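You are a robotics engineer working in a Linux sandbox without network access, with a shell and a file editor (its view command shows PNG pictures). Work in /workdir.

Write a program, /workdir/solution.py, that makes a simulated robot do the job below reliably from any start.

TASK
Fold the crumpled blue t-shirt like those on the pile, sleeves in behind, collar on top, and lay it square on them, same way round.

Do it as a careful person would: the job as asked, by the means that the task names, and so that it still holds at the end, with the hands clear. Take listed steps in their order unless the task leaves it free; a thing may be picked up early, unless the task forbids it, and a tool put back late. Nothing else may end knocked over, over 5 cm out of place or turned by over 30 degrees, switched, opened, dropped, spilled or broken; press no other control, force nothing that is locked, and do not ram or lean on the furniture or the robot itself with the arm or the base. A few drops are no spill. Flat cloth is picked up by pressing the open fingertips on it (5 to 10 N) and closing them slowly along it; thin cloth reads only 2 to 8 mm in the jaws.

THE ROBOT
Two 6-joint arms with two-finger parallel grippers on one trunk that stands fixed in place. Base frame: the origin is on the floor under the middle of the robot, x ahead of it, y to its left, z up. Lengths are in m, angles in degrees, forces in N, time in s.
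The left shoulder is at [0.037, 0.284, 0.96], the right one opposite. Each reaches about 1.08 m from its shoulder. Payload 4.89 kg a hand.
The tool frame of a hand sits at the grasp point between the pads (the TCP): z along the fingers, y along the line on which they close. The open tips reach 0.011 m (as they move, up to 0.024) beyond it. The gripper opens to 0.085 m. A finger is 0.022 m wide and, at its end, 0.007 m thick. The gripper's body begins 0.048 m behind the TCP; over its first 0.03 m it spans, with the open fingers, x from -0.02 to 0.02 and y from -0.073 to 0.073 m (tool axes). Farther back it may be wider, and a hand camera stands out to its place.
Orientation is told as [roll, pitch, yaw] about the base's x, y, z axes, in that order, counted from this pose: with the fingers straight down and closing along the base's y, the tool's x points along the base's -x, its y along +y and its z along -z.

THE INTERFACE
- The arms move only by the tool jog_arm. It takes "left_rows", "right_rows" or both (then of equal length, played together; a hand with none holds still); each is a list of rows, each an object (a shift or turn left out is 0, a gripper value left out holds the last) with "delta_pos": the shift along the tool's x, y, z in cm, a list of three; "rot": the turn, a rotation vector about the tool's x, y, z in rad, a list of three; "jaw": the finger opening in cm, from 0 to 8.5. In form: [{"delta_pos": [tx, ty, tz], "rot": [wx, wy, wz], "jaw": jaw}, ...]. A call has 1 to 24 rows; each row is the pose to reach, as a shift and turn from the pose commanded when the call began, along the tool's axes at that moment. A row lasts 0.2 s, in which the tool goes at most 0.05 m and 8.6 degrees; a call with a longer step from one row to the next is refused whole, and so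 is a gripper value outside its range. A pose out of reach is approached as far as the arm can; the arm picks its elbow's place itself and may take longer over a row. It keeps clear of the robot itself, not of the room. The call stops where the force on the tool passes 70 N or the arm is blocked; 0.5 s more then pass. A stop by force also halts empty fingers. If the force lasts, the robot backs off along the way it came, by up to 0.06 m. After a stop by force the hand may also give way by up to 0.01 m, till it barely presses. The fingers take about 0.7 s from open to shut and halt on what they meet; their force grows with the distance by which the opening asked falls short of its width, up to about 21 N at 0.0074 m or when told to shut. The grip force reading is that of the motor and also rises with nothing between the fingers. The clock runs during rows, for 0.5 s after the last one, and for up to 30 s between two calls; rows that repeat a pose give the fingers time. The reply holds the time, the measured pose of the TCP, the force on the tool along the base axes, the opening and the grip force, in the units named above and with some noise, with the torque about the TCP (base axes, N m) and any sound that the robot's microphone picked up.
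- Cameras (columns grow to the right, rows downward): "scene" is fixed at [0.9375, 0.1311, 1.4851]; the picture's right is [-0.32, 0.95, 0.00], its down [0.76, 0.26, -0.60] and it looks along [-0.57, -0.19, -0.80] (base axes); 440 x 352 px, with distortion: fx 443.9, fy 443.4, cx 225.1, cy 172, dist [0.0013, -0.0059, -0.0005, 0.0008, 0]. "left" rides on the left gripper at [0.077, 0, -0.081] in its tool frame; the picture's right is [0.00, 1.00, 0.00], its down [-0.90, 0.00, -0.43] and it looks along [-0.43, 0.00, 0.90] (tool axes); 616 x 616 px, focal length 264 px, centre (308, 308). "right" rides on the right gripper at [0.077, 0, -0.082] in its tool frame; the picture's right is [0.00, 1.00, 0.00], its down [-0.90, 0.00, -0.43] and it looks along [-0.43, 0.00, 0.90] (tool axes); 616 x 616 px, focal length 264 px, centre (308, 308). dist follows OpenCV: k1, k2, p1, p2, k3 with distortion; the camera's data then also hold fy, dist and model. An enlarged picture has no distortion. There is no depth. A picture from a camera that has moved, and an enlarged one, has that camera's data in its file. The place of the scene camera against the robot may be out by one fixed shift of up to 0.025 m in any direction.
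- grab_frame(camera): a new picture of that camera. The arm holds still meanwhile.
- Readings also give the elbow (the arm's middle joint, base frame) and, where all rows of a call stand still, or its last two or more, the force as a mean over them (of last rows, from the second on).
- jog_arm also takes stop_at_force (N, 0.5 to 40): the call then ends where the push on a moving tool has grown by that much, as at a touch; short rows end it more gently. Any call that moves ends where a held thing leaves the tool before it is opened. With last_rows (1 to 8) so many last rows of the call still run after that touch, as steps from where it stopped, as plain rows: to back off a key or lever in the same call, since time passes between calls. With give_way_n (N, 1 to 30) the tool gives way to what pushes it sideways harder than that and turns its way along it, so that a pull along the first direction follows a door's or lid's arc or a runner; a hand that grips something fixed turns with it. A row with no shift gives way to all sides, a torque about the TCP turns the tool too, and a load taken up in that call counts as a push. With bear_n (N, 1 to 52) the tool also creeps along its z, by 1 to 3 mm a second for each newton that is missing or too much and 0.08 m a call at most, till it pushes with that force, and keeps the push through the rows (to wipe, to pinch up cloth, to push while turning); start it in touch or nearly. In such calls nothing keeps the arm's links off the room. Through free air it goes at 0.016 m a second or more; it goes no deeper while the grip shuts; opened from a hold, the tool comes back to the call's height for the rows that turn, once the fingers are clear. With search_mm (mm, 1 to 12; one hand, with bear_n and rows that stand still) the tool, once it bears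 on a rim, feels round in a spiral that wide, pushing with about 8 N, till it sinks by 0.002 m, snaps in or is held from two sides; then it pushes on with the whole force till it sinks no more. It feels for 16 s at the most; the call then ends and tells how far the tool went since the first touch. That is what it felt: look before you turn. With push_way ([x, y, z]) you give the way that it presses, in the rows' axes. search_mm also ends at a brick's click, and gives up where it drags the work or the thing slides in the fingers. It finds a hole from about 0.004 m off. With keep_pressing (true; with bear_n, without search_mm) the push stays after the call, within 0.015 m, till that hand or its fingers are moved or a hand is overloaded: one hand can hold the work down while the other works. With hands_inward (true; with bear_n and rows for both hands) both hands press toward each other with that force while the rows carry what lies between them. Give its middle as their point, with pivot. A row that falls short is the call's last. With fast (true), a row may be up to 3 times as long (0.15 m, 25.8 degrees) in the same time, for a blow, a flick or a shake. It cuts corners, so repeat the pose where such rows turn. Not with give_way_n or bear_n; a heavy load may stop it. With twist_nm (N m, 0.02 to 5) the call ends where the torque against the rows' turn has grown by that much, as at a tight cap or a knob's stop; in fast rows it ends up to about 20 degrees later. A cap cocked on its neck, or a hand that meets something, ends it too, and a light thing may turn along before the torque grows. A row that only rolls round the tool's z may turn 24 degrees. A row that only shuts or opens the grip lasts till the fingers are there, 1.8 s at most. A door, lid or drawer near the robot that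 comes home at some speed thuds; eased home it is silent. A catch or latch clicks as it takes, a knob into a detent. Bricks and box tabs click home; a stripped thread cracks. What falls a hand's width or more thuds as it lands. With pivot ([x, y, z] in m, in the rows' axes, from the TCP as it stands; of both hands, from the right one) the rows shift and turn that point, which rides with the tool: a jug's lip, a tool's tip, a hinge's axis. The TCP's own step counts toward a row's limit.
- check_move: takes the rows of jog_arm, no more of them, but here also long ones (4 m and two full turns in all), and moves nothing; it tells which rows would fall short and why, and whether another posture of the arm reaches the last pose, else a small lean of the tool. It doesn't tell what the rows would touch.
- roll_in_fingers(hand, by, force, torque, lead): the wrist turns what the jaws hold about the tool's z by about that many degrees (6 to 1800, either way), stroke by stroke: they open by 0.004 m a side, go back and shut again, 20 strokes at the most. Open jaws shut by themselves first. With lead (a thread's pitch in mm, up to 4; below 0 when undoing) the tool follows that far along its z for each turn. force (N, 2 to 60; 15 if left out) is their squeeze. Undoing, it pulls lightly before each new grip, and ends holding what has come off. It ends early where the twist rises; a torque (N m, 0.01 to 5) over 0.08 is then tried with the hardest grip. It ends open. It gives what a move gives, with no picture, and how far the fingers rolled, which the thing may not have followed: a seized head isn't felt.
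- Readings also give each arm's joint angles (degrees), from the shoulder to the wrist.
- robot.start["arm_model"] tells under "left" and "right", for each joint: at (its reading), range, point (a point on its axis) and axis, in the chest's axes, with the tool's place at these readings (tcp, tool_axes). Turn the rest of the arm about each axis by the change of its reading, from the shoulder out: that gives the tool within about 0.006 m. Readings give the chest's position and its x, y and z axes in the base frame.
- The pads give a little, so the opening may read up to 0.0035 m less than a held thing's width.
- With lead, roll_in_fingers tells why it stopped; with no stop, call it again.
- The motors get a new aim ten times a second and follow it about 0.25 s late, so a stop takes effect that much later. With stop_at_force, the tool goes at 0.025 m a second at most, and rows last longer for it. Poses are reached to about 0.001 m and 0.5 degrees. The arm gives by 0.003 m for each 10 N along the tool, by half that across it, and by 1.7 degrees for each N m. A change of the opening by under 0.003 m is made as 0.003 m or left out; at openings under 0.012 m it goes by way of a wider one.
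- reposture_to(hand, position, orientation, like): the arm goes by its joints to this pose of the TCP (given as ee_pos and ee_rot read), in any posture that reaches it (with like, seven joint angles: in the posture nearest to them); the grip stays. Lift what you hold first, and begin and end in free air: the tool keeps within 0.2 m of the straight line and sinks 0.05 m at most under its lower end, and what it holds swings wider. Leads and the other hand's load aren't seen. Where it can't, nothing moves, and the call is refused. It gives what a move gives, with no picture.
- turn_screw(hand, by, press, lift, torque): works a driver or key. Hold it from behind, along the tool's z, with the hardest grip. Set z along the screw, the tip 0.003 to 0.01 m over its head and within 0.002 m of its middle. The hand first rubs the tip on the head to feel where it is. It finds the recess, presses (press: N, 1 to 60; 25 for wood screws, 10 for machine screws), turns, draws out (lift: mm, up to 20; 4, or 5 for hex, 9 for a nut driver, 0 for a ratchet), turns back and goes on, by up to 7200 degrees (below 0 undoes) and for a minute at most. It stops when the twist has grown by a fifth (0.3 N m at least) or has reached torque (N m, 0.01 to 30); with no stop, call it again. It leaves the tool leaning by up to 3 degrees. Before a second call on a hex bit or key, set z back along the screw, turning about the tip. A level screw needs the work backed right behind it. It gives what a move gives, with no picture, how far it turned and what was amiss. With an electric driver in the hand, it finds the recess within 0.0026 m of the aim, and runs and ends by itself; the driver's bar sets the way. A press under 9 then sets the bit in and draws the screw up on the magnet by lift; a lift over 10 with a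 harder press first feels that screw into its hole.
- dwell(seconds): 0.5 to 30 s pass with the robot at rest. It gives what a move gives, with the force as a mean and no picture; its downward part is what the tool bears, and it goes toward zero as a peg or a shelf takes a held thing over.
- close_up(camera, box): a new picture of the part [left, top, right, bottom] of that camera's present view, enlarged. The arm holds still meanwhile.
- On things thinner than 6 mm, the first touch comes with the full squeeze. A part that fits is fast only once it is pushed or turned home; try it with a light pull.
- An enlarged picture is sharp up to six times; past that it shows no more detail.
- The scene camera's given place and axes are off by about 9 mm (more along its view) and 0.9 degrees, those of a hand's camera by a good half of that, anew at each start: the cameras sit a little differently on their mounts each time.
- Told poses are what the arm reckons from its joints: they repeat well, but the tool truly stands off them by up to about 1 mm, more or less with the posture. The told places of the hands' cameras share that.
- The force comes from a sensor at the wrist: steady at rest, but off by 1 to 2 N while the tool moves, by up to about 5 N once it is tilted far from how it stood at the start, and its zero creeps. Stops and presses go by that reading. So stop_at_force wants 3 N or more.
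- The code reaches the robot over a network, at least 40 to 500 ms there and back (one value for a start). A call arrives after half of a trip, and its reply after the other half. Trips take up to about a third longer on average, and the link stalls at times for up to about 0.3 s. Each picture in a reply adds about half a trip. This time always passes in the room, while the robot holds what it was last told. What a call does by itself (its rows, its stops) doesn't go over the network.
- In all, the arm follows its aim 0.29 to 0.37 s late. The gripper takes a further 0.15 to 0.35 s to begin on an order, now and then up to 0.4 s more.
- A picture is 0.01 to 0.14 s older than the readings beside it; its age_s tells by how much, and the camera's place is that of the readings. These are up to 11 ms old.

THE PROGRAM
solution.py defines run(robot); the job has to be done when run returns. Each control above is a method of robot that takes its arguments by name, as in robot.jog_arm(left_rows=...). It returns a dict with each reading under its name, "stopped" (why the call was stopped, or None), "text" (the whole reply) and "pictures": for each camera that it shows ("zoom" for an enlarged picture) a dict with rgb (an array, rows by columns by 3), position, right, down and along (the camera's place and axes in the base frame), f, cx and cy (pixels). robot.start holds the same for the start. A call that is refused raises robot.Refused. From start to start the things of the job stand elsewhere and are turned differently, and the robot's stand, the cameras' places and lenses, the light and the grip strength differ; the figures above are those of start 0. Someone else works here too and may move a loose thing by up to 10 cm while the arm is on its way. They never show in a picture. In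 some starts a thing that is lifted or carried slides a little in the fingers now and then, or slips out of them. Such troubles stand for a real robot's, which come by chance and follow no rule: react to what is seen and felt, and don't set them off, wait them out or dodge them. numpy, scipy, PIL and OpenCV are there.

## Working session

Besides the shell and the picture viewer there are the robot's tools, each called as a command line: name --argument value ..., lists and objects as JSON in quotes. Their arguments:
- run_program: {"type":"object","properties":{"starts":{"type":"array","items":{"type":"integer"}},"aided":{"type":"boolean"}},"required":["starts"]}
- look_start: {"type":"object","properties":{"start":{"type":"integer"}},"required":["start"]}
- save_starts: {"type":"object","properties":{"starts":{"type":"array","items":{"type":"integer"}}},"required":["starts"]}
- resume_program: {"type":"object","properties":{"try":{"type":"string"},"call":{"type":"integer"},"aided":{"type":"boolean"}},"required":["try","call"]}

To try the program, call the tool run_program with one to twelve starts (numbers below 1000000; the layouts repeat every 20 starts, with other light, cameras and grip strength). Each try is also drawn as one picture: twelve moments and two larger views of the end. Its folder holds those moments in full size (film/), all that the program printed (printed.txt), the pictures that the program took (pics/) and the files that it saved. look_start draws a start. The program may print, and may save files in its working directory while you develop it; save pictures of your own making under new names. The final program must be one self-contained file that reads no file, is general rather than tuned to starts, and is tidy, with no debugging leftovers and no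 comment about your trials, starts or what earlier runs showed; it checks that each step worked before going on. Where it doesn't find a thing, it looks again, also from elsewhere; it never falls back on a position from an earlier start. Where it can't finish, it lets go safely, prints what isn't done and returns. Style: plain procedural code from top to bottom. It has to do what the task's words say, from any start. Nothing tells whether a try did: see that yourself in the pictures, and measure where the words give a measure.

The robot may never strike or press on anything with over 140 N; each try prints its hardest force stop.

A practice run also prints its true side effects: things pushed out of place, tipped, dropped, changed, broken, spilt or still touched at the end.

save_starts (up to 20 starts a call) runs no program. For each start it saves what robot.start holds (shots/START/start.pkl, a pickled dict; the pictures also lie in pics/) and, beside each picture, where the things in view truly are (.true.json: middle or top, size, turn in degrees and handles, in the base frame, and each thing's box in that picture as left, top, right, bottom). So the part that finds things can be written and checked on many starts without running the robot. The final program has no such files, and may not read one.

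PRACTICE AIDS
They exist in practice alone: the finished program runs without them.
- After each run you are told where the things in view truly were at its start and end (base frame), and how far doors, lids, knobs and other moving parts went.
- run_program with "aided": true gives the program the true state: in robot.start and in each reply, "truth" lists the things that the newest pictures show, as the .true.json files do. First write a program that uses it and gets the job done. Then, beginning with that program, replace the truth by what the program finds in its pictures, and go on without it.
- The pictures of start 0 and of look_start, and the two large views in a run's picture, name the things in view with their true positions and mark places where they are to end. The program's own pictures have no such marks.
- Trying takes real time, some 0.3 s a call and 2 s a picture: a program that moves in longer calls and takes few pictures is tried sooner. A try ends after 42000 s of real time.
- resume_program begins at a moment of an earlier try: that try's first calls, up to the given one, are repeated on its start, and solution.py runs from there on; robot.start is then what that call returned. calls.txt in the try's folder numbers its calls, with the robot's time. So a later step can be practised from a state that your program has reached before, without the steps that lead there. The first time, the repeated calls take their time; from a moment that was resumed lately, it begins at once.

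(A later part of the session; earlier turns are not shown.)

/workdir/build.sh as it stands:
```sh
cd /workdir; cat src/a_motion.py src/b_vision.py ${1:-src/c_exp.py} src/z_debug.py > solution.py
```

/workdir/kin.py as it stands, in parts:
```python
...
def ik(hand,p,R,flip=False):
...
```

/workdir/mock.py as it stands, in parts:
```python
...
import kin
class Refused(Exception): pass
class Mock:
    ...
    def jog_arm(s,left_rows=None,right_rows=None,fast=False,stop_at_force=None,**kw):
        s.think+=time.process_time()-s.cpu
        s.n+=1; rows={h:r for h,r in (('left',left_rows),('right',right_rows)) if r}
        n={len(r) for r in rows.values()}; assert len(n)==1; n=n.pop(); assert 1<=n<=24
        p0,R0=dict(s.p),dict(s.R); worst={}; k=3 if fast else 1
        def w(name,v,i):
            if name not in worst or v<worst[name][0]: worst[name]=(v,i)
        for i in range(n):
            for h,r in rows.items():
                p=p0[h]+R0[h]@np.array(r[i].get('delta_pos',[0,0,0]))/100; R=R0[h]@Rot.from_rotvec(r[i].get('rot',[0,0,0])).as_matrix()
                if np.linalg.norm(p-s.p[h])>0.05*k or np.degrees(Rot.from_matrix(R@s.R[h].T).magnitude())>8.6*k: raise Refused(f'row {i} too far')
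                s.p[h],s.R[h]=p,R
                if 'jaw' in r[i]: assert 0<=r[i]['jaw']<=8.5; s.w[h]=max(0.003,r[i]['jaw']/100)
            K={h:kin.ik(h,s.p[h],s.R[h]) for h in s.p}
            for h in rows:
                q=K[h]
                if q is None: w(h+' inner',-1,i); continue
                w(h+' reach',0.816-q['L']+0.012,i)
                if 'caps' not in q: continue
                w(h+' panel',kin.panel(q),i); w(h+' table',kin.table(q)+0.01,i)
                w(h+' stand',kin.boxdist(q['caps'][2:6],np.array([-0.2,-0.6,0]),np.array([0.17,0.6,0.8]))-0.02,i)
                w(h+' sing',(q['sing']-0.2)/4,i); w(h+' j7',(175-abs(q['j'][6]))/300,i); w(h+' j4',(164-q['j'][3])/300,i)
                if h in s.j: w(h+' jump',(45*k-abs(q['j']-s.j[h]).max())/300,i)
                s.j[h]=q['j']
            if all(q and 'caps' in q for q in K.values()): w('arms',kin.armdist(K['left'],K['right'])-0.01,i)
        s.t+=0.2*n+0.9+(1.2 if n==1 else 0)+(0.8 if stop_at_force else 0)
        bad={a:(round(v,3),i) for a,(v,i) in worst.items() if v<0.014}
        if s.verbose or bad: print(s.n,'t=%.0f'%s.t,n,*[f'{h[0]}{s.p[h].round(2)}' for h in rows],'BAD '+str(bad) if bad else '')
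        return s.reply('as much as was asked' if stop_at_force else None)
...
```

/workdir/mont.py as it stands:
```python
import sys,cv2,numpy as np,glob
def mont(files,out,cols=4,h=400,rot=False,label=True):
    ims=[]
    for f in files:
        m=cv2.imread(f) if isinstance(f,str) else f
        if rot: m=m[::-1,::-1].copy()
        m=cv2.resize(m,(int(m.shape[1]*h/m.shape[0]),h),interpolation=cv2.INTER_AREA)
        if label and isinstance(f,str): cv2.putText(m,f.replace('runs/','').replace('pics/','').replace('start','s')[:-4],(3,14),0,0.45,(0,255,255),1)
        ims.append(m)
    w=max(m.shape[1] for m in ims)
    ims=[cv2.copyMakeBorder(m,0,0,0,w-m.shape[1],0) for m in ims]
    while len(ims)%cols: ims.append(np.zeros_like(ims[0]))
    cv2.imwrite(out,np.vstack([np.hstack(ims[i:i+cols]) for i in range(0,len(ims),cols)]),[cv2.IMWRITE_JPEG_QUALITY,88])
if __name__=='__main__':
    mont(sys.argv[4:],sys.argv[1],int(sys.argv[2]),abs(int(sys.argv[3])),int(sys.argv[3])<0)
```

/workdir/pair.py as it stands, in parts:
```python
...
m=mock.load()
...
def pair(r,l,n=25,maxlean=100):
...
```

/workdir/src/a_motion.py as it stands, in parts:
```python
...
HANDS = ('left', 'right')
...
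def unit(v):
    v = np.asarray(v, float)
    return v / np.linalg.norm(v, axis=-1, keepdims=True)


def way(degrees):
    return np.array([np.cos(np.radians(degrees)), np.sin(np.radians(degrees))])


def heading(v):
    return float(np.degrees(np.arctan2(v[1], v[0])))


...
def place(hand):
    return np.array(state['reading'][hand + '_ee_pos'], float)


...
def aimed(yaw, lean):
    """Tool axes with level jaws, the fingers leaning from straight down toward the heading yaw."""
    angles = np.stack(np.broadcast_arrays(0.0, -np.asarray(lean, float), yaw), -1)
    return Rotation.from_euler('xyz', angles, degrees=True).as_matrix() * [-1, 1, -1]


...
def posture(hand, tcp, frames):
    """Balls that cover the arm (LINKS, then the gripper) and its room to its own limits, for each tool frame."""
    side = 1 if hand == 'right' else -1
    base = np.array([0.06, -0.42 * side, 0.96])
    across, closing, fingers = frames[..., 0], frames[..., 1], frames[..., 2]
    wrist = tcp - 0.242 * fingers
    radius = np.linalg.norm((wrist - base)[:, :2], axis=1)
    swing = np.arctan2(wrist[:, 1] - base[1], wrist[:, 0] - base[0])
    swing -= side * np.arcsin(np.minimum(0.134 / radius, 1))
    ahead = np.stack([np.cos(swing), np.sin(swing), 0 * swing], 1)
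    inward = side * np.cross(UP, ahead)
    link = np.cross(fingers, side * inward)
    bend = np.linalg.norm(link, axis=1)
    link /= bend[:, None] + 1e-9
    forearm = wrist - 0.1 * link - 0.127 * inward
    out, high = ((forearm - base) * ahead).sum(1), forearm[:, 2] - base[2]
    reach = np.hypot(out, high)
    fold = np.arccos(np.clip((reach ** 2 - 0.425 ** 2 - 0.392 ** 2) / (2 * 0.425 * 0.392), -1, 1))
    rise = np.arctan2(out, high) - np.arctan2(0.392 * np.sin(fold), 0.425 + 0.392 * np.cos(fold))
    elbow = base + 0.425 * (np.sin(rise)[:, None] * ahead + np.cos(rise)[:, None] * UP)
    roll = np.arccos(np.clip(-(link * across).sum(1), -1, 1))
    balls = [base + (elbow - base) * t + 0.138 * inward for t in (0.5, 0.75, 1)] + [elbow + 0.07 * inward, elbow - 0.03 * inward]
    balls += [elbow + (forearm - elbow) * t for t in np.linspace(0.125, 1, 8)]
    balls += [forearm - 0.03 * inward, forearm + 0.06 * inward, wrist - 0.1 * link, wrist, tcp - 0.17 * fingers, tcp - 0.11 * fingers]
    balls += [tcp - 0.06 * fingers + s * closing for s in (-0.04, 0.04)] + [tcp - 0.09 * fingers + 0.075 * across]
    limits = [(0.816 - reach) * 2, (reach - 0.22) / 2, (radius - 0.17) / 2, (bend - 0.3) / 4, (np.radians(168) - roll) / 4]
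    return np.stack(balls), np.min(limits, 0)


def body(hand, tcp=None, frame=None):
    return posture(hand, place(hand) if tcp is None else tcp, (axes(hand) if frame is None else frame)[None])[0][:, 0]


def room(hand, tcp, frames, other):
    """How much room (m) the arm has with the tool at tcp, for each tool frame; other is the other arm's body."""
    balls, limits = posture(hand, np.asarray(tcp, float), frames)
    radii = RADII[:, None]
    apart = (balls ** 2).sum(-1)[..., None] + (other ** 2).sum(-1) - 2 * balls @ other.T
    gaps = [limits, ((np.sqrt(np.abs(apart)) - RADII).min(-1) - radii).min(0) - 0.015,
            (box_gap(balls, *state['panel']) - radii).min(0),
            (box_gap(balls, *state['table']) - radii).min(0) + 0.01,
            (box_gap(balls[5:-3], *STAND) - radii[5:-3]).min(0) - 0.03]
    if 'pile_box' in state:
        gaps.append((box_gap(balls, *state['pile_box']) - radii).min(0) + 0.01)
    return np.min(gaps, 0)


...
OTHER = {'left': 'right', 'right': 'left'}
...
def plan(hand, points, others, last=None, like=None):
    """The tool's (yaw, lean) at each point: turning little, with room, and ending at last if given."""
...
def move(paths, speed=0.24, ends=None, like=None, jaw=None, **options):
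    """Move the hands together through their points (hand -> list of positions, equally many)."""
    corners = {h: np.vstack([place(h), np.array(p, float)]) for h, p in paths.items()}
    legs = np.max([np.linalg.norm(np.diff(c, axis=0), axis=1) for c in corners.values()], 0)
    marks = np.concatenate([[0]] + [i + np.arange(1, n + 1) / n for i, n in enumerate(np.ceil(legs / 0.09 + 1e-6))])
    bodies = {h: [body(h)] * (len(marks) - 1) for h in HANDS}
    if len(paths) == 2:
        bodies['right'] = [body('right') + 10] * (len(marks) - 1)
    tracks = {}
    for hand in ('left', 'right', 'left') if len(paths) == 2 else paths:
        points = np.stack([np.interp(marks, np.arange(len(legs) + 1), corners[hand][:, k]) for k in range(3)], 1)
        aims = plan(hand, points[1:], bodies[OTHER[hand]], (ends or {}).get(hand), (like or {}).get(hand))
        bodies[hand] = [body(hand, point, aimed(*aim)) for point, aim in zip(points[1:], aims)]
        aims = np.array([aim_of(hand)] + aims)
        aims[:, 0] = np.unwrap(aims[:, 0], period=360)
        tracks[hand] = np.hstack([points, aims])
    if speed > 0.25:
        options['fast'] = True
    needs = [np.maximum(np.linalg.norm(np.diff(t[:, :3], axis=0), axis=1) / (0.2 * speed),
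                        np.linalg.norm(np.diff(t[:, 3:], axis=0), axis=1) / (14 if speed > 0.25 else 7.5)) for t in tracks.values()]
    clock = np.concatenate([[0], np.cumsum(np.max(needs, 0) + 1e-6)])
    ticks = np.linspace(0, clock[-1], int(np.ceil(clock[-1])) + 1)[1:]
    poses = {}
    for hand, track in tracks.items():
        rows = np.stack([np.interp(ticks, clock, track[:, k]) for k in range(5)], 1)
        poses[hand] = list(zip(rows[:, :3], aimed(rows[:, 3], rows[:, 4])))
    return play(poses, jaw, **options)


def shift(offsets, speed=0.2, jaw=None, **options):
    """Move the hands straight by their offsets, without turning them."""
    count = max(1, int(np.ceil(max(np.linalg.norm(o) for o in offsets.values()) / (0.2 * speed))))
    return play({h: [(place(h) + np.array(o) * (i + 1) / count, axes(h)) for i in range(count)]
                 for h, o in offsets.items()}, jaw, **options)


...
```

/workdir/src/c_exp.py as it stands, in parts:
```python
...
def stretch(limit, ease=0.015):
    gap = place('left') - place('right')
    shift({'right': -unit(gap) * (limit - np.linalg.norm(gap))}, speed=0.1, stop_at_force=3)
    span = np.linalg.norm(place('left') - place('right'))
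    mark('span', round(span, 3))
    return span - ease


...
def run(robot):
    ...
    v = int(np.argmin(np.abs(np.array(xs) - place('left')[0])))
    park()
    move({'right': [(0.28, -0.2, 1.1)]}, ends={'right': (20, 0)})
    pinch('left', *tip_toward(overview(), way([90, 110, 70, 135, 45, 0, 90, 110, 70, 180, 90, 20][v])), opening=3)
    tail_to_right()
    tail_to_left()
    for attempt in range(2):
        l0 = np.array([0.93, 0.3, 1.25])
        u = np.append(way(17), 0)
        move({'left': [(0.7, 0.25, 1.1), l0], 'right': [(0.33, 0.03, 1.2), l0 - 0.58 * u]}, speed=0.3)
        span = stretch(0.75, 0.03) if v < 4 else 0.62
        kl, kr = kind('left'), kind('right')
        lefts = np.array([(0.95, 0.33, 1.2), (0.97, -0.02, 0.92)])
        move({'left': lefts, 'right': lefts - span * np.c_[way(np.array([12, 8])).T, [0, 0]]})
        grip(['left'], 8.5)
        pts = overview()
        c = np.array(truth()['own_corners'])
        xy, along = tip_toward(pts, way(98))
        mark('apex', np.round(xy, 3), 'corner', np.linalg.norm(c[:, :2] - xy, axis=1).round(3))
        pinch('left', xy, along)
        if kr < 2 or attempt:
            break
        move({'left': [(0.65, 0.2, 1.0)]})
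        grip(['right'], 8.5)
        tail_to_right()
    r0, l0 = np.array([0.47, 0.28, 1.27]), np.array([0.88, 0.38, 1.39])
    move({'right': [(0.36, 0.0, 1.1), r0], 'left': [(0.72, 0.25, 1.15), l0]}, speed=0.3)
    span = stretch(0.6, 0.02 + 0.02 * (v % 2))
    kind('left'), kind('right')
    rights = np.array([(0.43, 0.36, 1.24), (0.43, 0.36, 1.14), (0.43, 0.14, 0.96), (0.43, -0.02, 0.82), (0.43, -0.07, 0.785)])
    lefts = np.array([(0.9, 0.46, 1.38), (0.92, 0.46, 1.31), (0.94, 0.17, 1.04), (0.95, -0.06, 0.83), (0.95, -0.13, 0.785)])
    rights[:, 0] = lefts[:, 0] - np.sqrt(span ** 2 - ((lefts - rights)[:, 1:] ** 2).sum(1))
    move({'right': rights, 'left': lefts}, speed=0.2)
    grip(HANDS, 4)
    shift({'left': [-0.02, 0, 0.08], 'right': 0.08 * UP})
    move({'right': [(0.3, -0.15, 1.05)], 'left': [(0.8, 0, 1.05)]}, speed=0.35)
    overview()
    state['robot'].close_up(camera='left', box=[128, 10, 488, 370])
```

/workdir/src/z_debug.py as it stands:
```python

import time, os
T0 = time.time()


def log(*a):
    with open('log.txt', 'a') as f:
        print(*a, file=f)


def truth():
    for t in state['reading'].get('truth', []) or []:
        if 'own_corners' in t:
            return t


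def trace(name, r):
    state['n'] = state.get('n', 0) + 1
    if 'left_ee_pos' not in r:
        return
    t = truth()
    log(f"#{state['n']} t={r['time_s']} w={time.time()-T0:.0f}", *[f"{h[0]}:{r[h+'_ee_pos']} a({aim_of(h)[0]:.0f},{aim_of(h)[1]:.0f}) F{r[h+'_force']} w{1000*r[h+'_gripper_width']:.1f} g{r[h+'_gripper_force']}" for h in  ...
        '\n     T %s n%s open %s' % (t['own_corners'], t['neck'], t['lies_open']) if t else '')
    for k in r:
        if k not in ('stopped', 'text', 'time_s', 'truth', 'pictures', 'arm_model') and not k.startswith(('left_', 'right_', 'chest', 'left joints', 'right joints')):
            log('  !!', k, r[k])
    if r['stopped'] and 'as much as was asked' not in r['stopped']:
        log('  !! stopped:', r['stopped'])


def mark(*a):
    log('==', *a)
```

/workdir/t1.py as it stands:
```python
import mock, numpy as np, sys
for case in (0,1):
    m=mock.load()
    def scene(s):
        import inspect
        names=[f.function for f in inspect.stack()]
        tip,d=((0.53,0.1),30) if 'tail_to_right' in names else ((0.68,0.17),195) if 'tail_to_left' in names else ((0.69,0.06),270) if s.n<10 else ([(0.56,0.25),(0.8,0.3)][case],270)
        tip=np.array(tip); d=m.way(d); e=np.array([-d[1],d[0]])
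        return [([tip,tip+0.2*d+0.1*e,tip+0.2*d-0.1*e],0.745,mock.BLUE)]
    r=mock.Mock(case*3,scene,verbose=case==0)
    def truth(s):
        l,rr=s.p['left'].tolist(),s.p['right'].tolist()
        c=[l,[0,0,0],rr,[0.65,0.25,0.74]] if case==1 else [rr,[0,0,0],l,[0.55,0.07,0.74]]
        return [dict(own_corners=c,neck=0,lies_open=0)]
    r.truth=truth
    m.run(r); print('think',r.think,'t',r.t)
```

```bash
cd /workdir; python3 - <<'E'
s=open('src/a_motion.py').read()
a=s.index("    bodies = {h: [body(h)]"); b=s.index("        bodies[hand] = [body(hand, point, aimed(*aim))")
s=s[:a]+'''    spots = {h: np.stack([np.interp(marks, np.arange(len(c)), c[:, k]) for k in range(3)], 1) for h, c in corners.items()}
    bodies = {h: [body(h)] * (len(marks) - 1) for h in HANDS}
    if len(paths) == 2:
        bodies['right'] = [body('right', p, aimed(heading(p - [0.06, -0.42, 0]), 45)) for p in spots['right'][1:]]
    tracks = {}
    for hand in ('left', 'right', 'left') if len(paths) == 2 else paths:
        points = spots[hand]
        aims = plan(hand, points[1:], bodies[OTHER[hand]], (ends or {}).get(hand), (like or {}).get(hand))
'''+s[b:]
s=s.replace("- radii).min(0) - 0.015,","- radii).min(0) - 0.02,")
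open('src/a_motion.py','w').write(s)
s=open('src/c_exp.py').read()
s=s.replace("shift({'right': -unit(gap) * (limit - np.linalg.norm(gap))}, speed=0.1","move({'right': [place('left') - unit(gap) * limit]}, speed=0.1")
open('src/c_exp.py','w').write(s)
s=open('mock.py').read()
s=s.replace("f'{h[0]}{s.p[h].round(2)}'","f'{h[0]}{s.p[h].round(2)}{aimof(s.R[h])}'").replace("bad={a:(round(v,3),i)","bad={a:(round(float(v),3),i)")
s=s.replace("class Refused","def aimof(f):\n    y=np.arctan2(f[1,1],f[0,1])-np.pi/2\n    return '(%d,%d)'%(round((np.degrees(y)+180)%360-180),round(np.degrees(np.arctan2(f[0,2]*np.cos(y)+f[1,2]*np.sin(y),-f[2,2]))))\nclass Refused",1)
open('mock.py','w').write(s)
E
sh build.sh; python3 t1.py | tail -32; python3 - <<'E'
import sys; sys.path.insert(0,'/workdir')
from pair import *
print(pair((0.38,0.13,1.25),(0.93,0.3,1.25)),pair((0.38,0.36,1.24),(0.9,0.46,1.38)),pair((0.38,0.36,1.14),(0.92,0.46,1.31)),pair((0.38,-0.07,0.785),(0.95,-0.13,0.785)),sep='\n')
E
```

```text
18 t=37 1 l[0.8  0.32 1.02](-80,40) 
19 t=39 8 l[0.62 0.5  1.1 ](-80,40) r[0.66 0.16 1.56](30,80) 
20 t=43 14 l[0.68 0.2  1.12](0,5) r[0.27 0.   1.12](30,50) 
22 t=45 5 l[0.66 0.17 0.78](20,0) 
23 t=48 4 l[0.66 0.17 0.76](20,0) 
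24 t=50 1 l[0.66 0.17 0.76](20,0) 
25 t=51 2 l[0.66 0.17 0.8 ](20,0) 
26 t=54 10 l[0.93 0.3  1.25](20,40) r[0.38 0.13 1.25](40,50) BAD {'arms': (-0.005, 9)}
27 t=58 9 r[0.21 0.08 1.25](40,50) BAD {'arms': (0.001, 0)}
28 t=61 13 l[ 0.97 -0.02  0.92](0,40) r[ 0.26 -0.12  0.92](40,0) BAD {'arms': (0.006, 2)}
29 t=64 1 l[ 0.97 -0.02  0.92](0,40) 
30 t=66 7 l[0.66 0.14 1.33](0,18) 
32 t=69 10 l[0.56 0.23 0.78](80,0) 
33 t=72 4 l[0.56 0.23 0.76](80,0) 
34 t=74 1 l[0.56 0.23 0.76](80,0) 
35 t=75 2 l[0.56 0.23 0.8 ](80,0) 
36 t=79 13 l[0.88 0.38 1.39](20,50) r[0.47 0.28 1.27](40,30) 
37 t=83 13 r[0.32 0.24 1.23](120,60) BAD {'arms': (0.002, 5)}
38 t=88 19 l[0.92 0.43 1.29](-10,65) r[0.37 0.34 1.12](105,55) BAD {'arms': (-0.032, 13)}
39 t=92 19 l[ 0.95 -0.13  0.78](-30,50) r[ 0.37 -0.07  0.78](80,10) 
40 t=95 1 l[ 0.95 -0.13  0.78](-30,50) r[ 0.37 -0.07  0.78](80,10) 
41 t=96 3 l[ 0.93 -0.13  0.86](-30,50) r[ 0.37 -0.07  0.86](80,10) 
42 t=98 4 l[0.8  0.   1.05](-30,50) r[ 0.3  -0.15  1.05](80,10) 
43 t=100 5 l[0.66 0.14 1.33](0,18) 
think 1.3388777639999994 t 100.70000000000002
26 t=55 10 l[0.93 0.3  1.25](20,40) r[0.38 0.13 1.25](40,50) BAD {'arms': (-0.005, 9)}
27 t=59 9 r[0.21 0.08 1.25](40,50) BAD {'arms': (0.001, 0)}
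28 t=62 13 l[ 0.97 -0.02  0.92](0,40) r[ 0.26 -0.12  0.92](40,0) BAD {'arms': (0.006, 2)}
55 t=124 12 l[0.88 0.38 1.39](-50,60) r[0.47 0.28 1.27](60,30) BAD {'arms': (-0.002, 11)}
56 t=127 9 r[0.32 0.24 1.23](70,40) BAD {'arms': (-0.011, 1)}
57 t=132 18 l[0.93 0.37 1.23](-30,50) r[0.39 0.3  1.09](85,45) BAD {'arms': (-0.041, 8)}
think 1.9393539729999953 t 144.20000000000002
(np.float64(0.12673001786871124), (np.float64(110.0), np.float64(20.0)), (np.float64(-30.0), np.float64(60.0)))
(np.float64(0.05076862518674165), (np.float64(130.0), np.float64(60.0)), (np.float64(0.0), np.float64(70.0)))
(np.float64(0.07200678680815036), (np.float64(140.0), np.float64(50.0)), (np.float64(10.0), np.float64(70.0)))
(np.float64(0.037871469486931764), (np.float64(160.0), np.float64(-40.0)), (np.float64(130.0), np.float64(-50.0)))
```

```bash
cd /workdir; python3 - <<'E'
import sys; sys.path.insert(0,'/workdir')
from pair import *
import kin
def who(l,la,r,ra):
    k1=kin.ik('left',np.array(l),m.aimed(*la)); k2=kin.ik('right',np.array(r),m.aimed(*ra)); t=np.linspace(0,1,15)[:,None]; out=[]
    for i,(a,b,rr) in enumerate(k1['caps']):
        for j,(c,d,q) in enumerate(k2['caps']):
            out.append((round(float(np.linalg.norm((a+t*(b-a))[:,None]-(c+t*(d-c))[None],axis=2).min()-rr-q),3),i,j))
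    print(sorted(out)[:3], m.room('left',np.array(l),m.aimed(*la)[None],m.body('right',np.array(r),m.aimed(*ra))))
    print([np.round(c[1],2).tolist() for c in k1['caps'][:6]]); print([np.round(c[1],2).tolist() for c in k2['caps'][:6]])
    print(m.body('left',np.array(l),m.aimed(*la))[[2,4,12,15,16]].round(2).tolist())
who((0.93,0.3,1.25),(20,40),(0.38,0.13,1.25),(40,50))
who((0.92,0.45,1.31),(-10,70),(0.37,0.36,1.15),(110,60))
E
```

```text
[(0.005, 1, 6), (0.013, 1, 8), (0.04, 1, 5)] [0.03459285]
[[0.32, 0.27, 1.29], [0.32, 0.23, 1.29], [0.71, 0.38, 1.37], [0.7, 0.25, 1.37], [0.8, 0.25, 1.45], [0.88, 0.28, 1.32]]
[[-0.05, -0.34, 1.38], [-0.08, -0.31, 1.38], [0.3, -0.12, 1.33], [0.2, -0.04, 1.33], [0.25, 0.02, 1.42], [0.33, 0.09, 1.31]]
[[0.32, 0.27, 1.29], [0.33, 0.44, 1.29], [0.71, 0.38, 1.37], [0.7, 0.25, 1.37], [0.78, 0.25, 1.44]]
[(0.036, 0, 6), (0.05, 0, 8), (0.061, 0, 5)] [0.02711439]
[[0.29, 0.35, 1.34], [0.3, 0.31, 1.34], [0.62, 0.6, 1.3], [0.66, 0.48, 1.3], [0.7, 0.49, 1.41], [0.84, 0.46, 1.34]]
[[0.12, -0.16, 1.32], [0.09, -0.13, 1.32], [0.48, 0.02, 1.21], [0.39, 0.11, 1.21], [0.45, 0.17, 1.28], [0.4, 0.29, 1.19]]
[[0.29, 0.35, 1.34], [0.24, 0.51, 1.34], [0.62, 0.6, 1.3], [0.66, 0.48, 1.3], [0.7, 0.49, 1.39]]
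```

```bash
cd /workdir; python3 - <<'E'
s=open('src/a_motion.py').read()
s=s.replace("for t in (0.5, 0.75, 1)] + [elbow + 0.07 * inward, elbow - 0.03 * inward]","for t in (0.5, 0.75)]\n    balls += [elbow + t * inward for t in (0.165, 0.07, -0.03)]")
open('src/a_motion.py','w').write(s)
s=open('src/c_exp.py').read()
s=s.replace("[(0.43, 0.36, 1.24), (0.43, 0.36, 1.14), (0.43, 0.14, 0.96), (0.43, -0.02, 0.82), (0.43, -0.07, 0.785)]","[(0.43, 0.28, 1.22), (0.43, 0.3, 1.12), (0.43, 0.1, 0.95), (0.43, -0.05, 0.82), (0.43, -0.1, 0.785)]")
s=s.replace("np.array([0.47, 0.28, 1.27]), np.array([0.88, 0.38, 1.39])","np.array([0.5, 0.22, 1.25]), np.array([0.89, 0.36, 1.38])")
s=s.replace("u = np.append(way(17), 0)","u = np.append(way(22), 0)").replace("np.array([12, 8])","np.array([16, 8])")
open('src/c_exp.py','w').write(s)
E
sh build.sh; python3 t1.py | tail -24
```

```text
22 t=45 5 l[0.66 0.17 0.78](20,0) 
23 t=48 4 l[0.66 0.17 0.76](20,0) 
24 t=50 1 l[0.66 0.17 0.76](20,0) 
25 t=51 2 l[0.66 0.17 0.8 ](20,0) 
26 t=54 10 l[0.93 0.3  1.25](20,40) r[0.39 0.08 1.25](30,40) 
27 t=58 9 r[0.23 0.02 1.25](30,40) 
28 t=61 13 l[ 0.97 -0.02  0.92](0,40) r[ 0.26 -0.12  0.92](30,0) 
29 t=64 1 l[ 0.97 -0.02  0.92](0,40) 
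30 t=66 7 l[0.66 0.14 1.33](0,18) 
32 t=69 10 l[0.56 0.23 0.78](80,0) 
33 t=72 4 l[0.56 0.23 0.76](80,0) 
34 t=74 1 l[0.56 0.23 0.76](80,0) 
35 t=75 2 l[0.56 0.23 0.8 ](80,0) 
36 t=79 12 l[0.89 0.36 1.38](30,50) r[0.5  0.22 1.25](30,20) 
37 t=83 13 r[0.35 0.17 1.2 ](90,40) BAD {'arms': (0.013, 5)}
38 t=87 17 l[0.93 0.34 1.2 ](-40,80) r[0.39 0.22 1.05](70,20) 
39 t=91 16 l[ 0.95 -0.13  0.79](-40,50) r[ 0.37 -0.1   0.79](70,10) 
40 t=94 1 l[ 0.95 -0.13  0.79](-40,50) r[ 0.37 -0.1   0.79](70,10) 
41 t=95 3 l[ 0.93 -0.13  0.87](-40,50) r[ 0.37 -0.1   0.87](70,10) 
42 t=97 4 l[0.8  0.   1.05](-40,50) r[ 0.3  -0.15  1.05](70,10) 
43 t=99 5 l[0.66 0.14 1.33](0,18) 
think 1.272676024 t 99.5
56 t=127 9 r[0.35 0.17 1.2 ](40,30) BAD {'arms': (0.012, 2)}
think 1.877093028 t 142.6
```

```bash
cd /workdir; cat >> src/z_debug.py <<'E'


_run = run


def run(robot):
    try:
        _run(robot)
    except Exception as e:
        import traceback
        log(traceback.format_exc())
        print('ERR', repr(e)[:100])
E
sh build.sh; python3 t1.py | tail -2
```

```text
56 t=127 9 r[0.35 0.17 1.2 ](40,30) BAD {'arms': (0.012, 2)}
think 1.8956816169999975 t 142.6
```

run_program --starts '[0,1,2,3,4,5,6,7,8,9,10,11]' --aided true

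```text
start 0: the program ran to its end; ended at 113 s after 45 calls; force stops 0; side effects: none; picture: runs/007_start0/film.png
truly, at the start (base frame, m): blue work t-shirt middle [0.759, -0.069, 0.779], its own corners (two of the hem, then the upper outer ends) [[0.64, -0.013, 0.742], [0.715, -0.046, 0.742], [0.74, -0.135, 0.741], [0.692, 0.059, 0.741]], the middle of its top edge [0.879, -0.091, 0.742], 14% lying open
truly, at the end (base frame, m): blue work t-shirt middle [0.823, 0.069, 0.748], its own corners (two of the hem, then the upper outer ends) [[0.501, 0.175, 0.742], [0.525, -0.054, 0.77], [0.962, -0.104, 0.745], [0.912, 0.325, 0.742]], the middle of its top edge [1.095, 0.11, 0.742], 73% lying open
truly, parts that move: crane pump handle turns from 0 (shut) to 40 (open) degrees: -0 at the start, -0 to -0 on the way, -0 at the end

start 1: the program ran to its end; ended at 102 s after 45 calls; force stops 0; side effects: none; picture: runs/007_start1/film.png
truly, at the start (base frame, m): blue work t-shirt middle [0.759, -0.07, 0.779], its own corners (two of the hem, then the upper outer ends) [[0.64, -0.013, 0.742], [0.715, -0.046, 0.742], [0.74, -0.136, 0.741], [0.692, 0.059, 0.741]], the middle of its top edge [0.879, -0.091, 0.742], 14% lying open
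truly, at the end (base frame, m): blue work t-shirt middle [0.994, 0.072, 0.76], its own corners (two of the hem, then the upper outer ends) [[0.913, -0.001, 0.762], [0.889, 0.147, 0.742], [1.073, 0.35, 0.741], [1.05, 0.143, 0.768]], the middle of its top edge [0.976, 0.183, 0.742], 27% lying open
truly, parts that move: crane pump handle turns from 0 (shut) to 40 (open) degrees: -0 at the start, -0 to -0 on the way, -0 at the end

start 2: the program ran to its end; ended at 109 s after 45 calls; force stops 0; side effects: none; picture: runs/007_start2/film.png
truly, at the start (base frame, m): blue work t-shirt middle [0.759, -0.069, 0.779], its own corners (two of the hem, then the upper outer ends) [[0.64, -0.013, 0.742], [0.715, -0.046, 0.742], [0.74, -0.135, 0.741], [0.692, 0.059, 0.741]], the middle of its top edge [0.879, -0.091, 0.742], 14% lying open
truly, at the end (base frame, m): blue work t-shirt middle [0.789, 0.082, 0.749], its own corners (two of the hem, then the upper outer ends) [[0.492, 0.114, 0.742], [0.505, -0.081, 0.742], [0.967, -0.155, 0.746], [0.89, 0.239, 0.741]], the middle of its top edge [1.054, 0.16, 0.742], 68% lying open
truly, parts that move: crane pump handle turns from 0 (shut) to 40 (open) degrees: -0 at the start, -0 to -0 on the way, -0 at the end

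start 3: the program ran to its end; ended at 107 s after 45 calls; force stops 0; side effects: none; picture: runs/007_start3/film.png
truly, at the start (base frame, m): blue work t-shirt middle [0.759, -0.07, 0.779], its own corners (two of the hem, then the upper outer ends) [[0.64, -0.013, 0.742], [0.715, -0.046, 0.742], [0.74, -0.136, 0.741], [0.692, 0.059, 0.741]], the middle of its top edge [0.879, -0.091, 0.742], 14% lying open
truly, at the end (base frame, m): blue work t-shirt middle [0.768, 0.051, 0.753], its own corners (two of the hem, then the upper outer ends) [[0.798, 0.009, 0.782], [0.375, -0.072, 0.755], [0.868, 0.138, 0.763], [0.955, 0.214, 0.741]], the middle of its top edge [0.983, -0.105, 0.75], 37% lying open
truly, parts that move: crane pump handle turns from 0 (shut) to 40 (open) degrees: -0 at the start, -0 to -0 on the way, -0 at the end

start 4: the program ran to its end; ended at 99 s after 44 calls; force stops 0; side effects: none; picture: runs/007_start4/film.png
truly, at the start (base frame, m): blue work t-shirt middle [0.759, -0.069, 0.779], its own corners (two of the hem, then the upper outer ends) [[0.64, -0.013, 0.742], [0.715, -0.046, 0.742], [0.74, -0.135, 0.741], [0.692, 0.059, 0.741]], the middle of its top edge [0.879, -0.091, 0.742], 14% lying open; folded work t-shirt middle [0.697, 0.54, 0.769], turned -93.0 degrees; folded work t-shirt middle [0.689, 0.538, 0.749], turned -95.0 degrees
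truly, at the end (base frame, m): blue work t-shirt middle [0.745, 0.059, 0.752], its own corners (two of the hem, then the upper outer ends) [[0.733, 0.056, 0.765], [0.415, -0.033, 0.742], [0.962, -0.143, 0.751], [0.746, 0.262, 0.745]], the middle of its top edge [0.935, 0.221, 0.742], 44% lying open
truly, parts that move: crane pump handle turns from 0 (shut) to 40 (open) degrees: -0 at the start, -0 to -0 on the way, -0 at the end

start 5: the program ran to its end; ended at 26 s after 14 calls; force stops 0; side effects: none; picture: runs/007_start5/film.png
truly, at the start (base frame, m): blue work t-shirt middle [0.759, -0.07, 0.779], its own corners (two of the hem, then the upper outer ends) [[0.64, -0.013, 0.742], [0.715, -0.046, 0.742], [0.74, -0.136, 0.741], [0.692, 0.059, 0.741]], the middle of its top edge [0.879, -0.091, 0.742], 14% lying open
truly, at the end (base frame, m): blue work t-shirt middle [0.76, -0.069, 0.777], its own corners (two of the hem, then the upper outer ends) [[0.64, -0.013, 0.742], [0.715, -0.046, 0.742], [0.74, -0.136, 0.741], [0.692, 0.059, 0.741]], the middle of its top edge [0.878, -0.09, 0.742], 14% lying open; crane pump handle middle [1.317, 0.214, 1.114], turned to -0.0 degrees (shut 0.0, open 40.0); folded work t-shirt middle [0.693, 0.602, 0.769], turned -76.0 degrees; folded work t-shirt middle [0.687, 0.603, 0.749], turned -78.0 degrees
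truly, parts that move: crane pump handle turns from 0 (shut) to 40 (open) degrees: -0 at the start, -0 to -0 on the way, -0 at the end
ERR Refused('row 1 steps farther than a row can; nothing moved')

start 6: the program ran to its end; ended at 106 s after 44 calls; force stops 0; side effects: none; picture: runs/007_start6/film.png
truly, at the start (base frame, m): blue work t-shirt middle [0.759, -0.069, 0.779], its own corners (two of the hem, then the upper outer ends) [[0.64, -0.013, 0.742], [0.715, -0.046, 0.742], [0.74, -0.135, 0.741], [0.692, 0.059, 0.741]], the middle of its top edge [0.879, -0.091, 0.742], 14% lying open
truly, at the end (base frame, m): blue work t-shirt middle [0.844, 0.027, 0.752], its own corners (two of the hem, then the upper outer ends) [[0.9, -0.065, 0.766], [0.519, -0.086, 0.758], [0.974, -0.135, 0.754], [0.927, 0.248, 0.741]], the middle of its top edge [1.013, 0.155, 0.742], 41% lying open
truly, parts that move: crane pump handle turns from 0 (shut) to 40 (open) degrees: -0 at the start, -0 to -0 on the way, -0 at the end

start 7: the program ran to its end; ended at 97 s after 44 calls; force stops 0; side effects: none; picture: runs/007_start7/film.png
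truly, at the start (base frame, m): blue work t-shirt middle [0.759, -0.069, 0.779], its own corners (two of the hem, then the upper outer ends) [[0.64, -0.013, 0.742], [0.715, -0.046, 0.742], [0.74, -0.135, 0.741], [0.692, 0.059, 0.741]], the middle of its top edge [0.879, -0.091, 0.742], 14% lying open
truly, at the end (base frame, m): blue work t-shirt middle [0.821, 0.15, 0.754], its own corners (two of the hem, then the upper outer ends) [[0.936, -0.127, 0.75], [0.6, -0.13, 0.763], [0.63, 0.196, 0.741], [0.865, 0.329, 0.781]], the middle of its top edge [0.882, 0.198, 0.749], 54% lying open
truly, parts that move: crane pump handle turns from 0 (shut) to 40 (open) degrees: -0 at the start, -0 to -0 on the way, -0 at the end

start 8: the program ran to its end; ended at 97 s after 44 calls; force stops 0; side effects: none; picture: runs/007_start8/film.png
truly, at the start (base frame, m): blue work t-shirt middle [0.759, -0.07, 0.779], its own corners (two of the hem, then the upper outer ends) [[0.64, -0.013, 0.742], [0.715, -0.046, 0.742], [0.74, -0.136, 0.741], [0.692, 0.059, 0.741]], the middle of its top edge [0.879, -0.091, 0.742], 14% lying open
truly, at the end (base frame, m): blue work t-shirt middle [0.778, 0.104, 0.748], its own corners (two of the hem, then the upper outer ends) [[0.479, 0.227, 0.764], [0.498, -0.003, 0.744], [0.956, -0.15, 0.745], [0.864, 0.283, 0.743]], the middle of its top edge [1.038, 0.163, 0.742], 74% lying open
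truly, parts that move: crane pump handle turns from 0 (shut) to 40 (open) degrees: -0 at the start, -0 to -0 on the way, -0 at the end

start 9: the program ran to its end; ended at 148 s after 62 calls; force stops 0; side effects: none; picture: runs/007_start9/film.png
truly, at the start (base frame, m): blue work t-shirt middle [0.759, -0.07, 0.779], its own corners (two of the hem, then the upper outer ends) [[0.64, -0.013, 0.742], [0.715, -0.046, 0.742], [0.74, -0.136, 0.741], [0.692, 0.059, 0.741]], the middle of its top edge [0.879, -0.091, 0.742], 14% lying open
truly, at the end (base frame, m): blue work t-shirt middle [0.86, 0.017, 0.752], its own corners (two of the hem, then the upper outer ends) [[0.983, 0.189, 0.742], [0.987, 0.079, 0.742], [0.911, -0.016, 0.77], [0.751, 0.187, 0.741]], the middle of its top edge [0.611, -0.13, 0.762], 46% lying open
truly, parts that move: crane pump handle turns from 0 (shut) to 40 (open) degrees: -0 at the start, -0 to -0 on the way, -0 at the end

start 10: the program ran to its end; ended at 100 s after 44 calls; force stops 0; side effects: none; picture: runs/007_start10/film.png
truly, at the start (base frame, m): blue work t-shirt middle [0.759, -0.069, 0.779], its own corners (two of the hem, then the upper outer ends) [[0.64, -0.013, 0.742], [0.715, -0.046, 0.742], [0.74, -0.135, 0.741], [0.692, 0.059, 0.741]], the middle of its top edge [0.879, -0.091, 0.742], 14% lying open
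truly, at the end (base frame, m): blue work t-shirt middle [0.76, 0.147, 0.756], its own corners (two of the hem, then the upper outer ends) [[0.915, -0.141, 0.746], [0.549, -0.088, 0.76], [0.569, 0.172, 0.741], [0.839, 0.261, 0.748]], the middle of its top edge [0.859, 0.253, 0.742], 55% lying open
truly, parts that move: crane pump handle turns from 0 (shut) to 40 (open) degrees: -0 at the start, -0 to -0 on the way, -0 at the end

start 11: the program ran to its end; ended at 99 s after 44 calls; force stops 0; side effects: none; picture: runs/007_start11/film.png
truly, at the start (base frame, m): blue work t-shirt middle [0.759, -0.069, 0.779], its own corners (two of the hem, then the upper outer ends) [[0.64, -0.013, 0.742], [0.715, -0.046, 0.742], [0.74, -0.135, 0.741], [0.692, 0.059, 0.741]], the middle of its top edge [0.879, -0.091, 0.742], 14% lying open
truly, at the end (base frame, m): blue work t-shirt middle [0.719, 0.079, 0.746], its own corners (two of the hem, then the upper outer ends) [[0.561, 0.065, 0.742], [0.473, 0.032, 0.775], [0.96, -0.156, 0.773], [0.802, 0.233, 0.743]], the middle of its top edge [0.996, 0.185, 0.742], 70% lying open
truly, parts that move: crane pump handle turns from 0 (shut) to 40 (open) degrees: -0 at the start, -0 to -0 on the way, -0 at the end
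```

```bash
cd /workdir; for s in 0 1 2 3 4 5 6 7 8 9 10 11; do echo "--- $s"; grep -E '^==|!!' runs/007_start$s/log.txt | cut -c1-130 | sed 's/np.float64//g; s/== //' | tr '\n' ';' | cut -c1-1100; echo; done; ls runs/007_start0/pics; python3 mont.py v/a.jpg 4 -400 $(for s in 0 1 2 3 4 6 7 8 9 10 11; do ls runs/007_start$s/pics/*zoom.png; done)
```

```text
--- 0
  !! stopped in row 4 (left hand) the force on the tool changed by as much as was asked; the commanded pose now lies on the row's ;pinched left [0.705 0.051] ((-80.0), (0.0));left holds 3 [0.417 0.657 0.631 0.037];  !! stopped in row 4 (right hand) the force on the tool changed by as much as was asked; the commanded pose now lies on the row's;pinched right [0.595 0.094] ((90.0), (-20.0));right holds 1 [0.35  0.041 0.541 0.702];  !! stopped in row 4 (left hand) the force on the tool changed by as much as was asked; the commanded pose now lies on the row's ;pinched left [0.67  0.202] ((20.0), (0.0));  !! stopped in row 9 (right hand) the force on the tool changed by as much as was asked; the commanded pose now lies on the row's;span 0.742;left holds 3 [0.544 0.758 0.681 0.029];right holds 1 [0.392 0.059 0.556 0.766];apex [0.508 0.191] corner [0.077 0.393 0.063 0.47 ];  !! stopped in row 4 (left hand) the force on the tool changed by as much as was asked; the commanded pose now lies on the row's ;pinched left [0.508 0.191] ((-50.0), (0.0));  !! stopped in row 3 (right hand) the force on

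--- 1
  !! stopped in row 4 (left hand) the force on the tool changed by as much as was asked; the commanded pose now lies on the row's ;pinched left [0.697 0.061] ((-60.0), (0.0));left holds 3 [0.556 0.779 0.691 0.026];  !! stopped in row 4 (right hand) the force on the tool changed by as much as was asked; the commanded pose now lies on the row's;pinched right [ 0.471 -0.019] ((50.0), (30.0));  !! stopped in row 6 (right hand) the held thing left the tool; the commanded pose is now the measured one;  !! stopped: stopped in row 6 (right hand): the held thing left the tool; the commanded pose is now the measured one;right holds 0 [0.821 0.822 0.823 0.848];  !! stopped in row 4 (left hand) the force on the tool changed by as much as was asked; the commanded pose now lies on the row's ;pinched left [0.918 0.32 ] ((20.0), (0.0));span 0.75;left holds 3 [0.55  0.616 0.464 0.271];right holds 1 [0.749 0.657 0.923 0.811];apex [0.796 0.322] corner [0.089 0.29  0.196 0.226];  !! stopped in row 4 (left hand) the force on the tool changed by as much as was asked; the commanded pose now lies on the row

--- 2
  !! stopped in row 4 (left hand) the force on the tool changed by as much as was asked; the commanded pose now lies on the row's ;pinched left [0.743 0.05 ] ((70.0), (0.0));left holds 3 [0.583 0.785 0.666 0.062];  !! stopped in row 4 (right hand) the force on the tool changed by as much as was asked; the commanded pose now lies on the row's;pinched right [0.581 0.014] ((-30.0), (30.0));right holds 1 [0.286 0.069 0.577 0.667];  !! stopped in row 4 (left hand) the force on the tool changed by as much as was asked; the commanded pose now lies on the row's ;pinched left [0.615 0.112] ((10.0), (0.0));  !! stopped in row 8 (right hand) the force on the tool changed by as much as was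 asked; the commanded pose now lies on the row's;span 0.708;left holds 3 [0.54  0.662 0.58  0.108];right holds 1 [0.311 0.052 0.553 0.692];apex [0.548 0.182] corner [0.176 0.389 0.025 0.384];  !! stopped in row 4 (left hand) the force on the tool changed by as much as was asked; the commanded pose now lies on the row's ;pinched left [0.548 0.182] ((-50.0), (0.0));  !! stopped in row 4 (right hand) the force on 

--- 3
  !! stopped in row 4 (left hand) the force on the tool changed by as much as was asked; the commanded pose now lies on the row's ;pinched left [0.678 0.044] ((-40.0), (0.0));left holds 3 [0.406 0.634 0.612 0.029];  !! stopped in row 4 (right hand) the force on the tool changed by as much as was asked; the commanded pose now lies on the row's;pinched right [0.585 0.181] ((30.0), (0.0));right holds 1 [0.422 0.033 0.541 0.749];  !! stopped in row 4 (left hand) the force on the tool changed by as much as was asked; the commanded pose now lies on the row's ;pinched left [0.771 0.174] ((30.0), (0.0));span 0.75;left holds 3 [0.565 0.726 0.694 0.026];right holds 1 [0.466 0.037 0.55  0.765];apex [0.751 0.229] corner [0.238 0.601 0.286 0.284];  !! stopped in row 4 (left hand) the force on the tool changed by as much as was asked; the commanded pose now lies on the row's ;pinched left [0.751 0.229] ((70.0), (0.0));span 0.6;left holds 0 [0.235 0.604 0.317 0.447];right holds 1 [0.439 0.038 0.535 0.685];

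--- 4
  !! stopped in row 4 (left hand) the force on the tool changed by as much as was asked; the commanded pose now lies on the row's ;pinched left [0.785 0.028] ((40.0), (0.0));left holds 3 [0.529 0.707 0.583 0.132];  !! stopped in row 4 (right hand) the force on the tool changed by as much as was asked; the commanded pose now lies on the row's;pinched right [0.575 0.043] ((-10.0), (30.0));right holds 1 [0.383 0.047 0.569 0.726];  !! stopped in row 4 (left hand) the force on the tool changed by as much as was asked; the commanded pose now lies on the row's ;pinched left [0.669 0.226] ((30.0), (0.0));left holds 3 [0.612 0.578 0.5   0.228];right holds 1 [0.404 0.062 0.593 0.663];apex [0.674 0.221] corner [0.224 0.477 0.022 0.346];  !! stopped in row 4 (left hand) the force on the tool changed by as much as was asked; the commanded pose now lies on the row's ;pinched left [0.674 0.221] ((-70.0), (0.0));  !! stopped in row 8 (right hand) the force on the tool changed by as much as was asked; the commanded pose now lies on the row's;span 0.559;left holds 2 [0.327 0.563 0.035 0.57 ];right hol

--- 5
  !! stopped in row 4 (left hand) the force on the tool changed by as much as was asked; the commanded pose now lies on the row's ;pinched left [ 0.886 -0.152] ((-60.0), (30.0));left holds 0 [0.836 0.856 0.881 0.842];  !! right hand out of reach, approached as far as the arm can row 10 (row 10: the arm would meet the robot's body; short by 0.016;

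--- 6
  !! stopped in row 4 (left hand) the force on the tool changed by as much as was asked; the commanded pose now lies on the row's ;pinched left [0.708 0.06 ] ((-80.0), (0.0));left holds 3 [0.531 0.753 0.657 0.036];  !! stopped in row 4 (right hand) the force on the tool changed by as much as was asked; the commanded pose now lies on the row's;pinched right [0.486 0.014] ((80.0), (-20.0));right holds 1 [0.375 0.039 0.521 0.72 ];  !! stopped in row 4 (left hand) the force on the tool changed by as much as was asked; the commanded pose now lies on the row's ;pinched left [0.689 0.145] ((10.0), (0.0));left holds 3 [0.592 0.567 0.553 0.17 ];right holds 1 [0.418 0.043 0.556 0.663];apex [0.613 0.209] corner [0.119 0.4   0.042 0.446];  !! stopped in row 4 (left hand) the force on the tool changed by as much as was asked; the commanded pose now lies on the row's ;pinched left [0.613 0.209] ((-60.0), (0.0));  !! stopped in row 4 (right hand) the force on the tool changed by as much as was asked; the commanded pose now lies on the row's;span 0.491;left holds 2 [0.121 0.498 0.045 0.523];right ho

--- 7
  !! stopped in row 3 (left hand) the force on the tool changed by as much as was asked; the commanded pose now lies on the row's ;pinched left [0.694 0.045] ((-60.0), (0.0));left holds 3 [0.385 0.6   0.559 0.031];  !! stopped in row 4 (right hand) the force on the tool changed by as much as was asked; the commanded pose now lies on the row's;pinched right [0.603 0.115] ((0.0), (20.0));right holds 1 [0.41  0.043 0.543 0.731];  !! stopped in row 4 (left hand) the force on the tool changed by as much as was asked; the commanded pose now lies on the row's ;pinched left [0.678 0.22 ] ((10.0), (0.0));left holds 3 [0.608 0.564 0.494 0.247];right holds 1 [0.452 0.055 0.572 0.65 ];apex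 [0.537 0.171] corner [0.031 0.326 0.176 0.462];  !! stopped in row 4 (left hand) the force on the tool changed by as much as was asked; the commanded pose now lies on the row's ;pinched left [0.537 0.171] ((-60.0), (0.0));  !! stopped in row 2 (right hand) the force on the tool changed by as much as was asked; the commanded pose now lies on the row's;span 0.446;left holds 0 [0.024 0.424 0.69  0.518];right hold

--- 8
  !! stopped in row 4 (left hand) the force on the tool changed by as much as was asked; the commanded pose now lies on the row's ;pinched left [0.728 0.059] ((70.0), (0.0));left holds 3 [0.562 0.776 0.67  0.037];  !! stopped in row 4 (right hand) the force on the tool changed by as much as was asked; the commanded pose now lies on the row's;pinched right [ 0.594 -0.026] ((110.0), (-40.0));right holds 1 [0.327 0.096 0.576 0.676];  !! stopped in row 4 (left hand) the force on the tool changed by as much as was asked; the commanded pose now lies on the row's ;pinched left [0.625 0.103] ((0.0), (0.0));left holds 3 [0.497 0.496 0.516 0.11 ];right holds 1 [0.36  0.111 0.591 0.609];apex [0.662 0.216] corner [0.154 0.37  0.037 0.349];  !! stopped in row 4 (left hand) the force on the tool changed by as much as was asked; the commanded pose now lies on the row's ;pinched left [0.662 0.216] ((-50.0), (0.0));  !! stopped in row 7 (right hand) the force on the tool changed by as much as was asked; the commanded pose now lies on the row's;span 0.549;left holds 2 [0.644 0.524 0.035 0.637];right h

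--- 9
  !! stopped in row 4 (left hand) the force on the tool changed by as much as was asked; the commanded pose now lies on the row's ;pinched left [ 0.635 -0.102] ((10.0), (0.0));left holds 1 [0.284 0.107 0.588 0.665];  !! stopped in row 4 (right hand) the force on the tool changed by as much as was asked; the commanded pose now lies on the row's;pinched right [0.603 0.135] ((10.0), (20.0));right holds 3 [0.567 0.586 0.142 0.09 ];  !! stopped in row 4 (left hand) the force on the tool changed by as much as was asked; the commanded pose now lies on the row's ;pinched left [0.528 0.169] ((10.0), (0.0));left holds 1 [0.245 0.189 0.549 0.586];right holds 3 [0.605 0.608 0.177 0.122];apex [0.847 0.019] corner [0.023 0.039 0.505 0.545];  !! stopped in row 3 (left hand) the force on the tool changed by as much as was asked; the commanded pose now lies on the row's ;pinched left [0.847 0.019] ((-80.0), (0.0));left holds 1 [0.23  0.217 0.569 0.588];  !! stopped in row 4 (right hand) the force on the tool changed by as much as was asked; the commanded pose now lies on the row's;pinched right [0.62

--- 10
  !! stopped in row 4 (left hand) the force on the tool changed by as much as was asked; the commanded pose now lies on the row's ;pinched left [0.7   0.057] ((-70.0), (0.0));left holds 3 [0.589 0.816 0.728 0.035];  !! stopped in row 4 (right hand) the force on the tool changed by as much as was asked; the commanded pose now lies on the row's;pinched right [ 0.518 -0.02 ] ((100.0), (-30.0));right holds 1 [0.36  0.058 0.546 0.697];  !! stopped in row 4 (left hand) the force on the tool changed by as much as was asked; the commanded pose now lies on the row's ;pinched left [0.679 0.236] ((30.0), (0.0));left holds 3 [0.558 0.571 0.633 0.026];right holds 1 [0.398 0.076 0.549 0.596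];apex [0.536 0.223] corner [0.055 0.365 0.094 0.513];  !! stopped in row 4 (left hand) the force on the tool changed by as much as was asked; the commanded pose now lies on the row's ;pinched left [0.536 0.223] ((-60.0), (0.0));  !! stopped in row 3 (right hand) the force on the tool changed by as much as was asked; the commanded pose now lies on the row's;span 0.47;left holds 0 [0.045 0.438 0.727 0.573];right 

--- 11
  !! stopped in row 4 (left hand) the force on the tool changed by as much as was asked; the commanded pose now lies on the row's ;pinched left [ 0.895 -0.074] ((0.0), (20.0));  !! stopped in row 6 (left hand) the held thing left the tool; the commanded pose is now the measured one;  !! stopped: stopped in row 6 (left hand): the held thing left the tool; the commanded pose is now the measured one;left holds 3 [0.314 0.316 0.351 0.307];  !! stopped in row 4 (right hand) the force on the tool changed by as much as was asked; the commanded pose now lies on the row's;pinched right [ 0.643 -0.108] ((120.0), (-70.0));right holds 1 [0.27  0.127 0.601 0.662];  !! stopped in row 4 (left hand) the force on the tool changed by as much as was asked; the commanded pose now lies on the row's ;pinched left [0.594 0.1  ] ((0.0), (0.0));left holds 3 [0.363 0.538 0.618 0.04 ];right holds 1 [0.289 0.166 0.57  0.604];apex [0.575 0.249] corner [0.183 0.408 0.011 0.48 ];  !! stopped in row 4 (left hand) the force on the tool changed by as much as was asked; the commanded pose now lies on the row's ;pinche

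000_left.json
000_left.png
000_right.json
000_right.png
000_scene.json
000_scene.png
006_left.json
006_left.png
016_right.json
016_right.png
028_left.json
028_left.png
042_left.json
042_left.png
060_left.json
060_left.png
061_zoom.json
061_zoom.png
```

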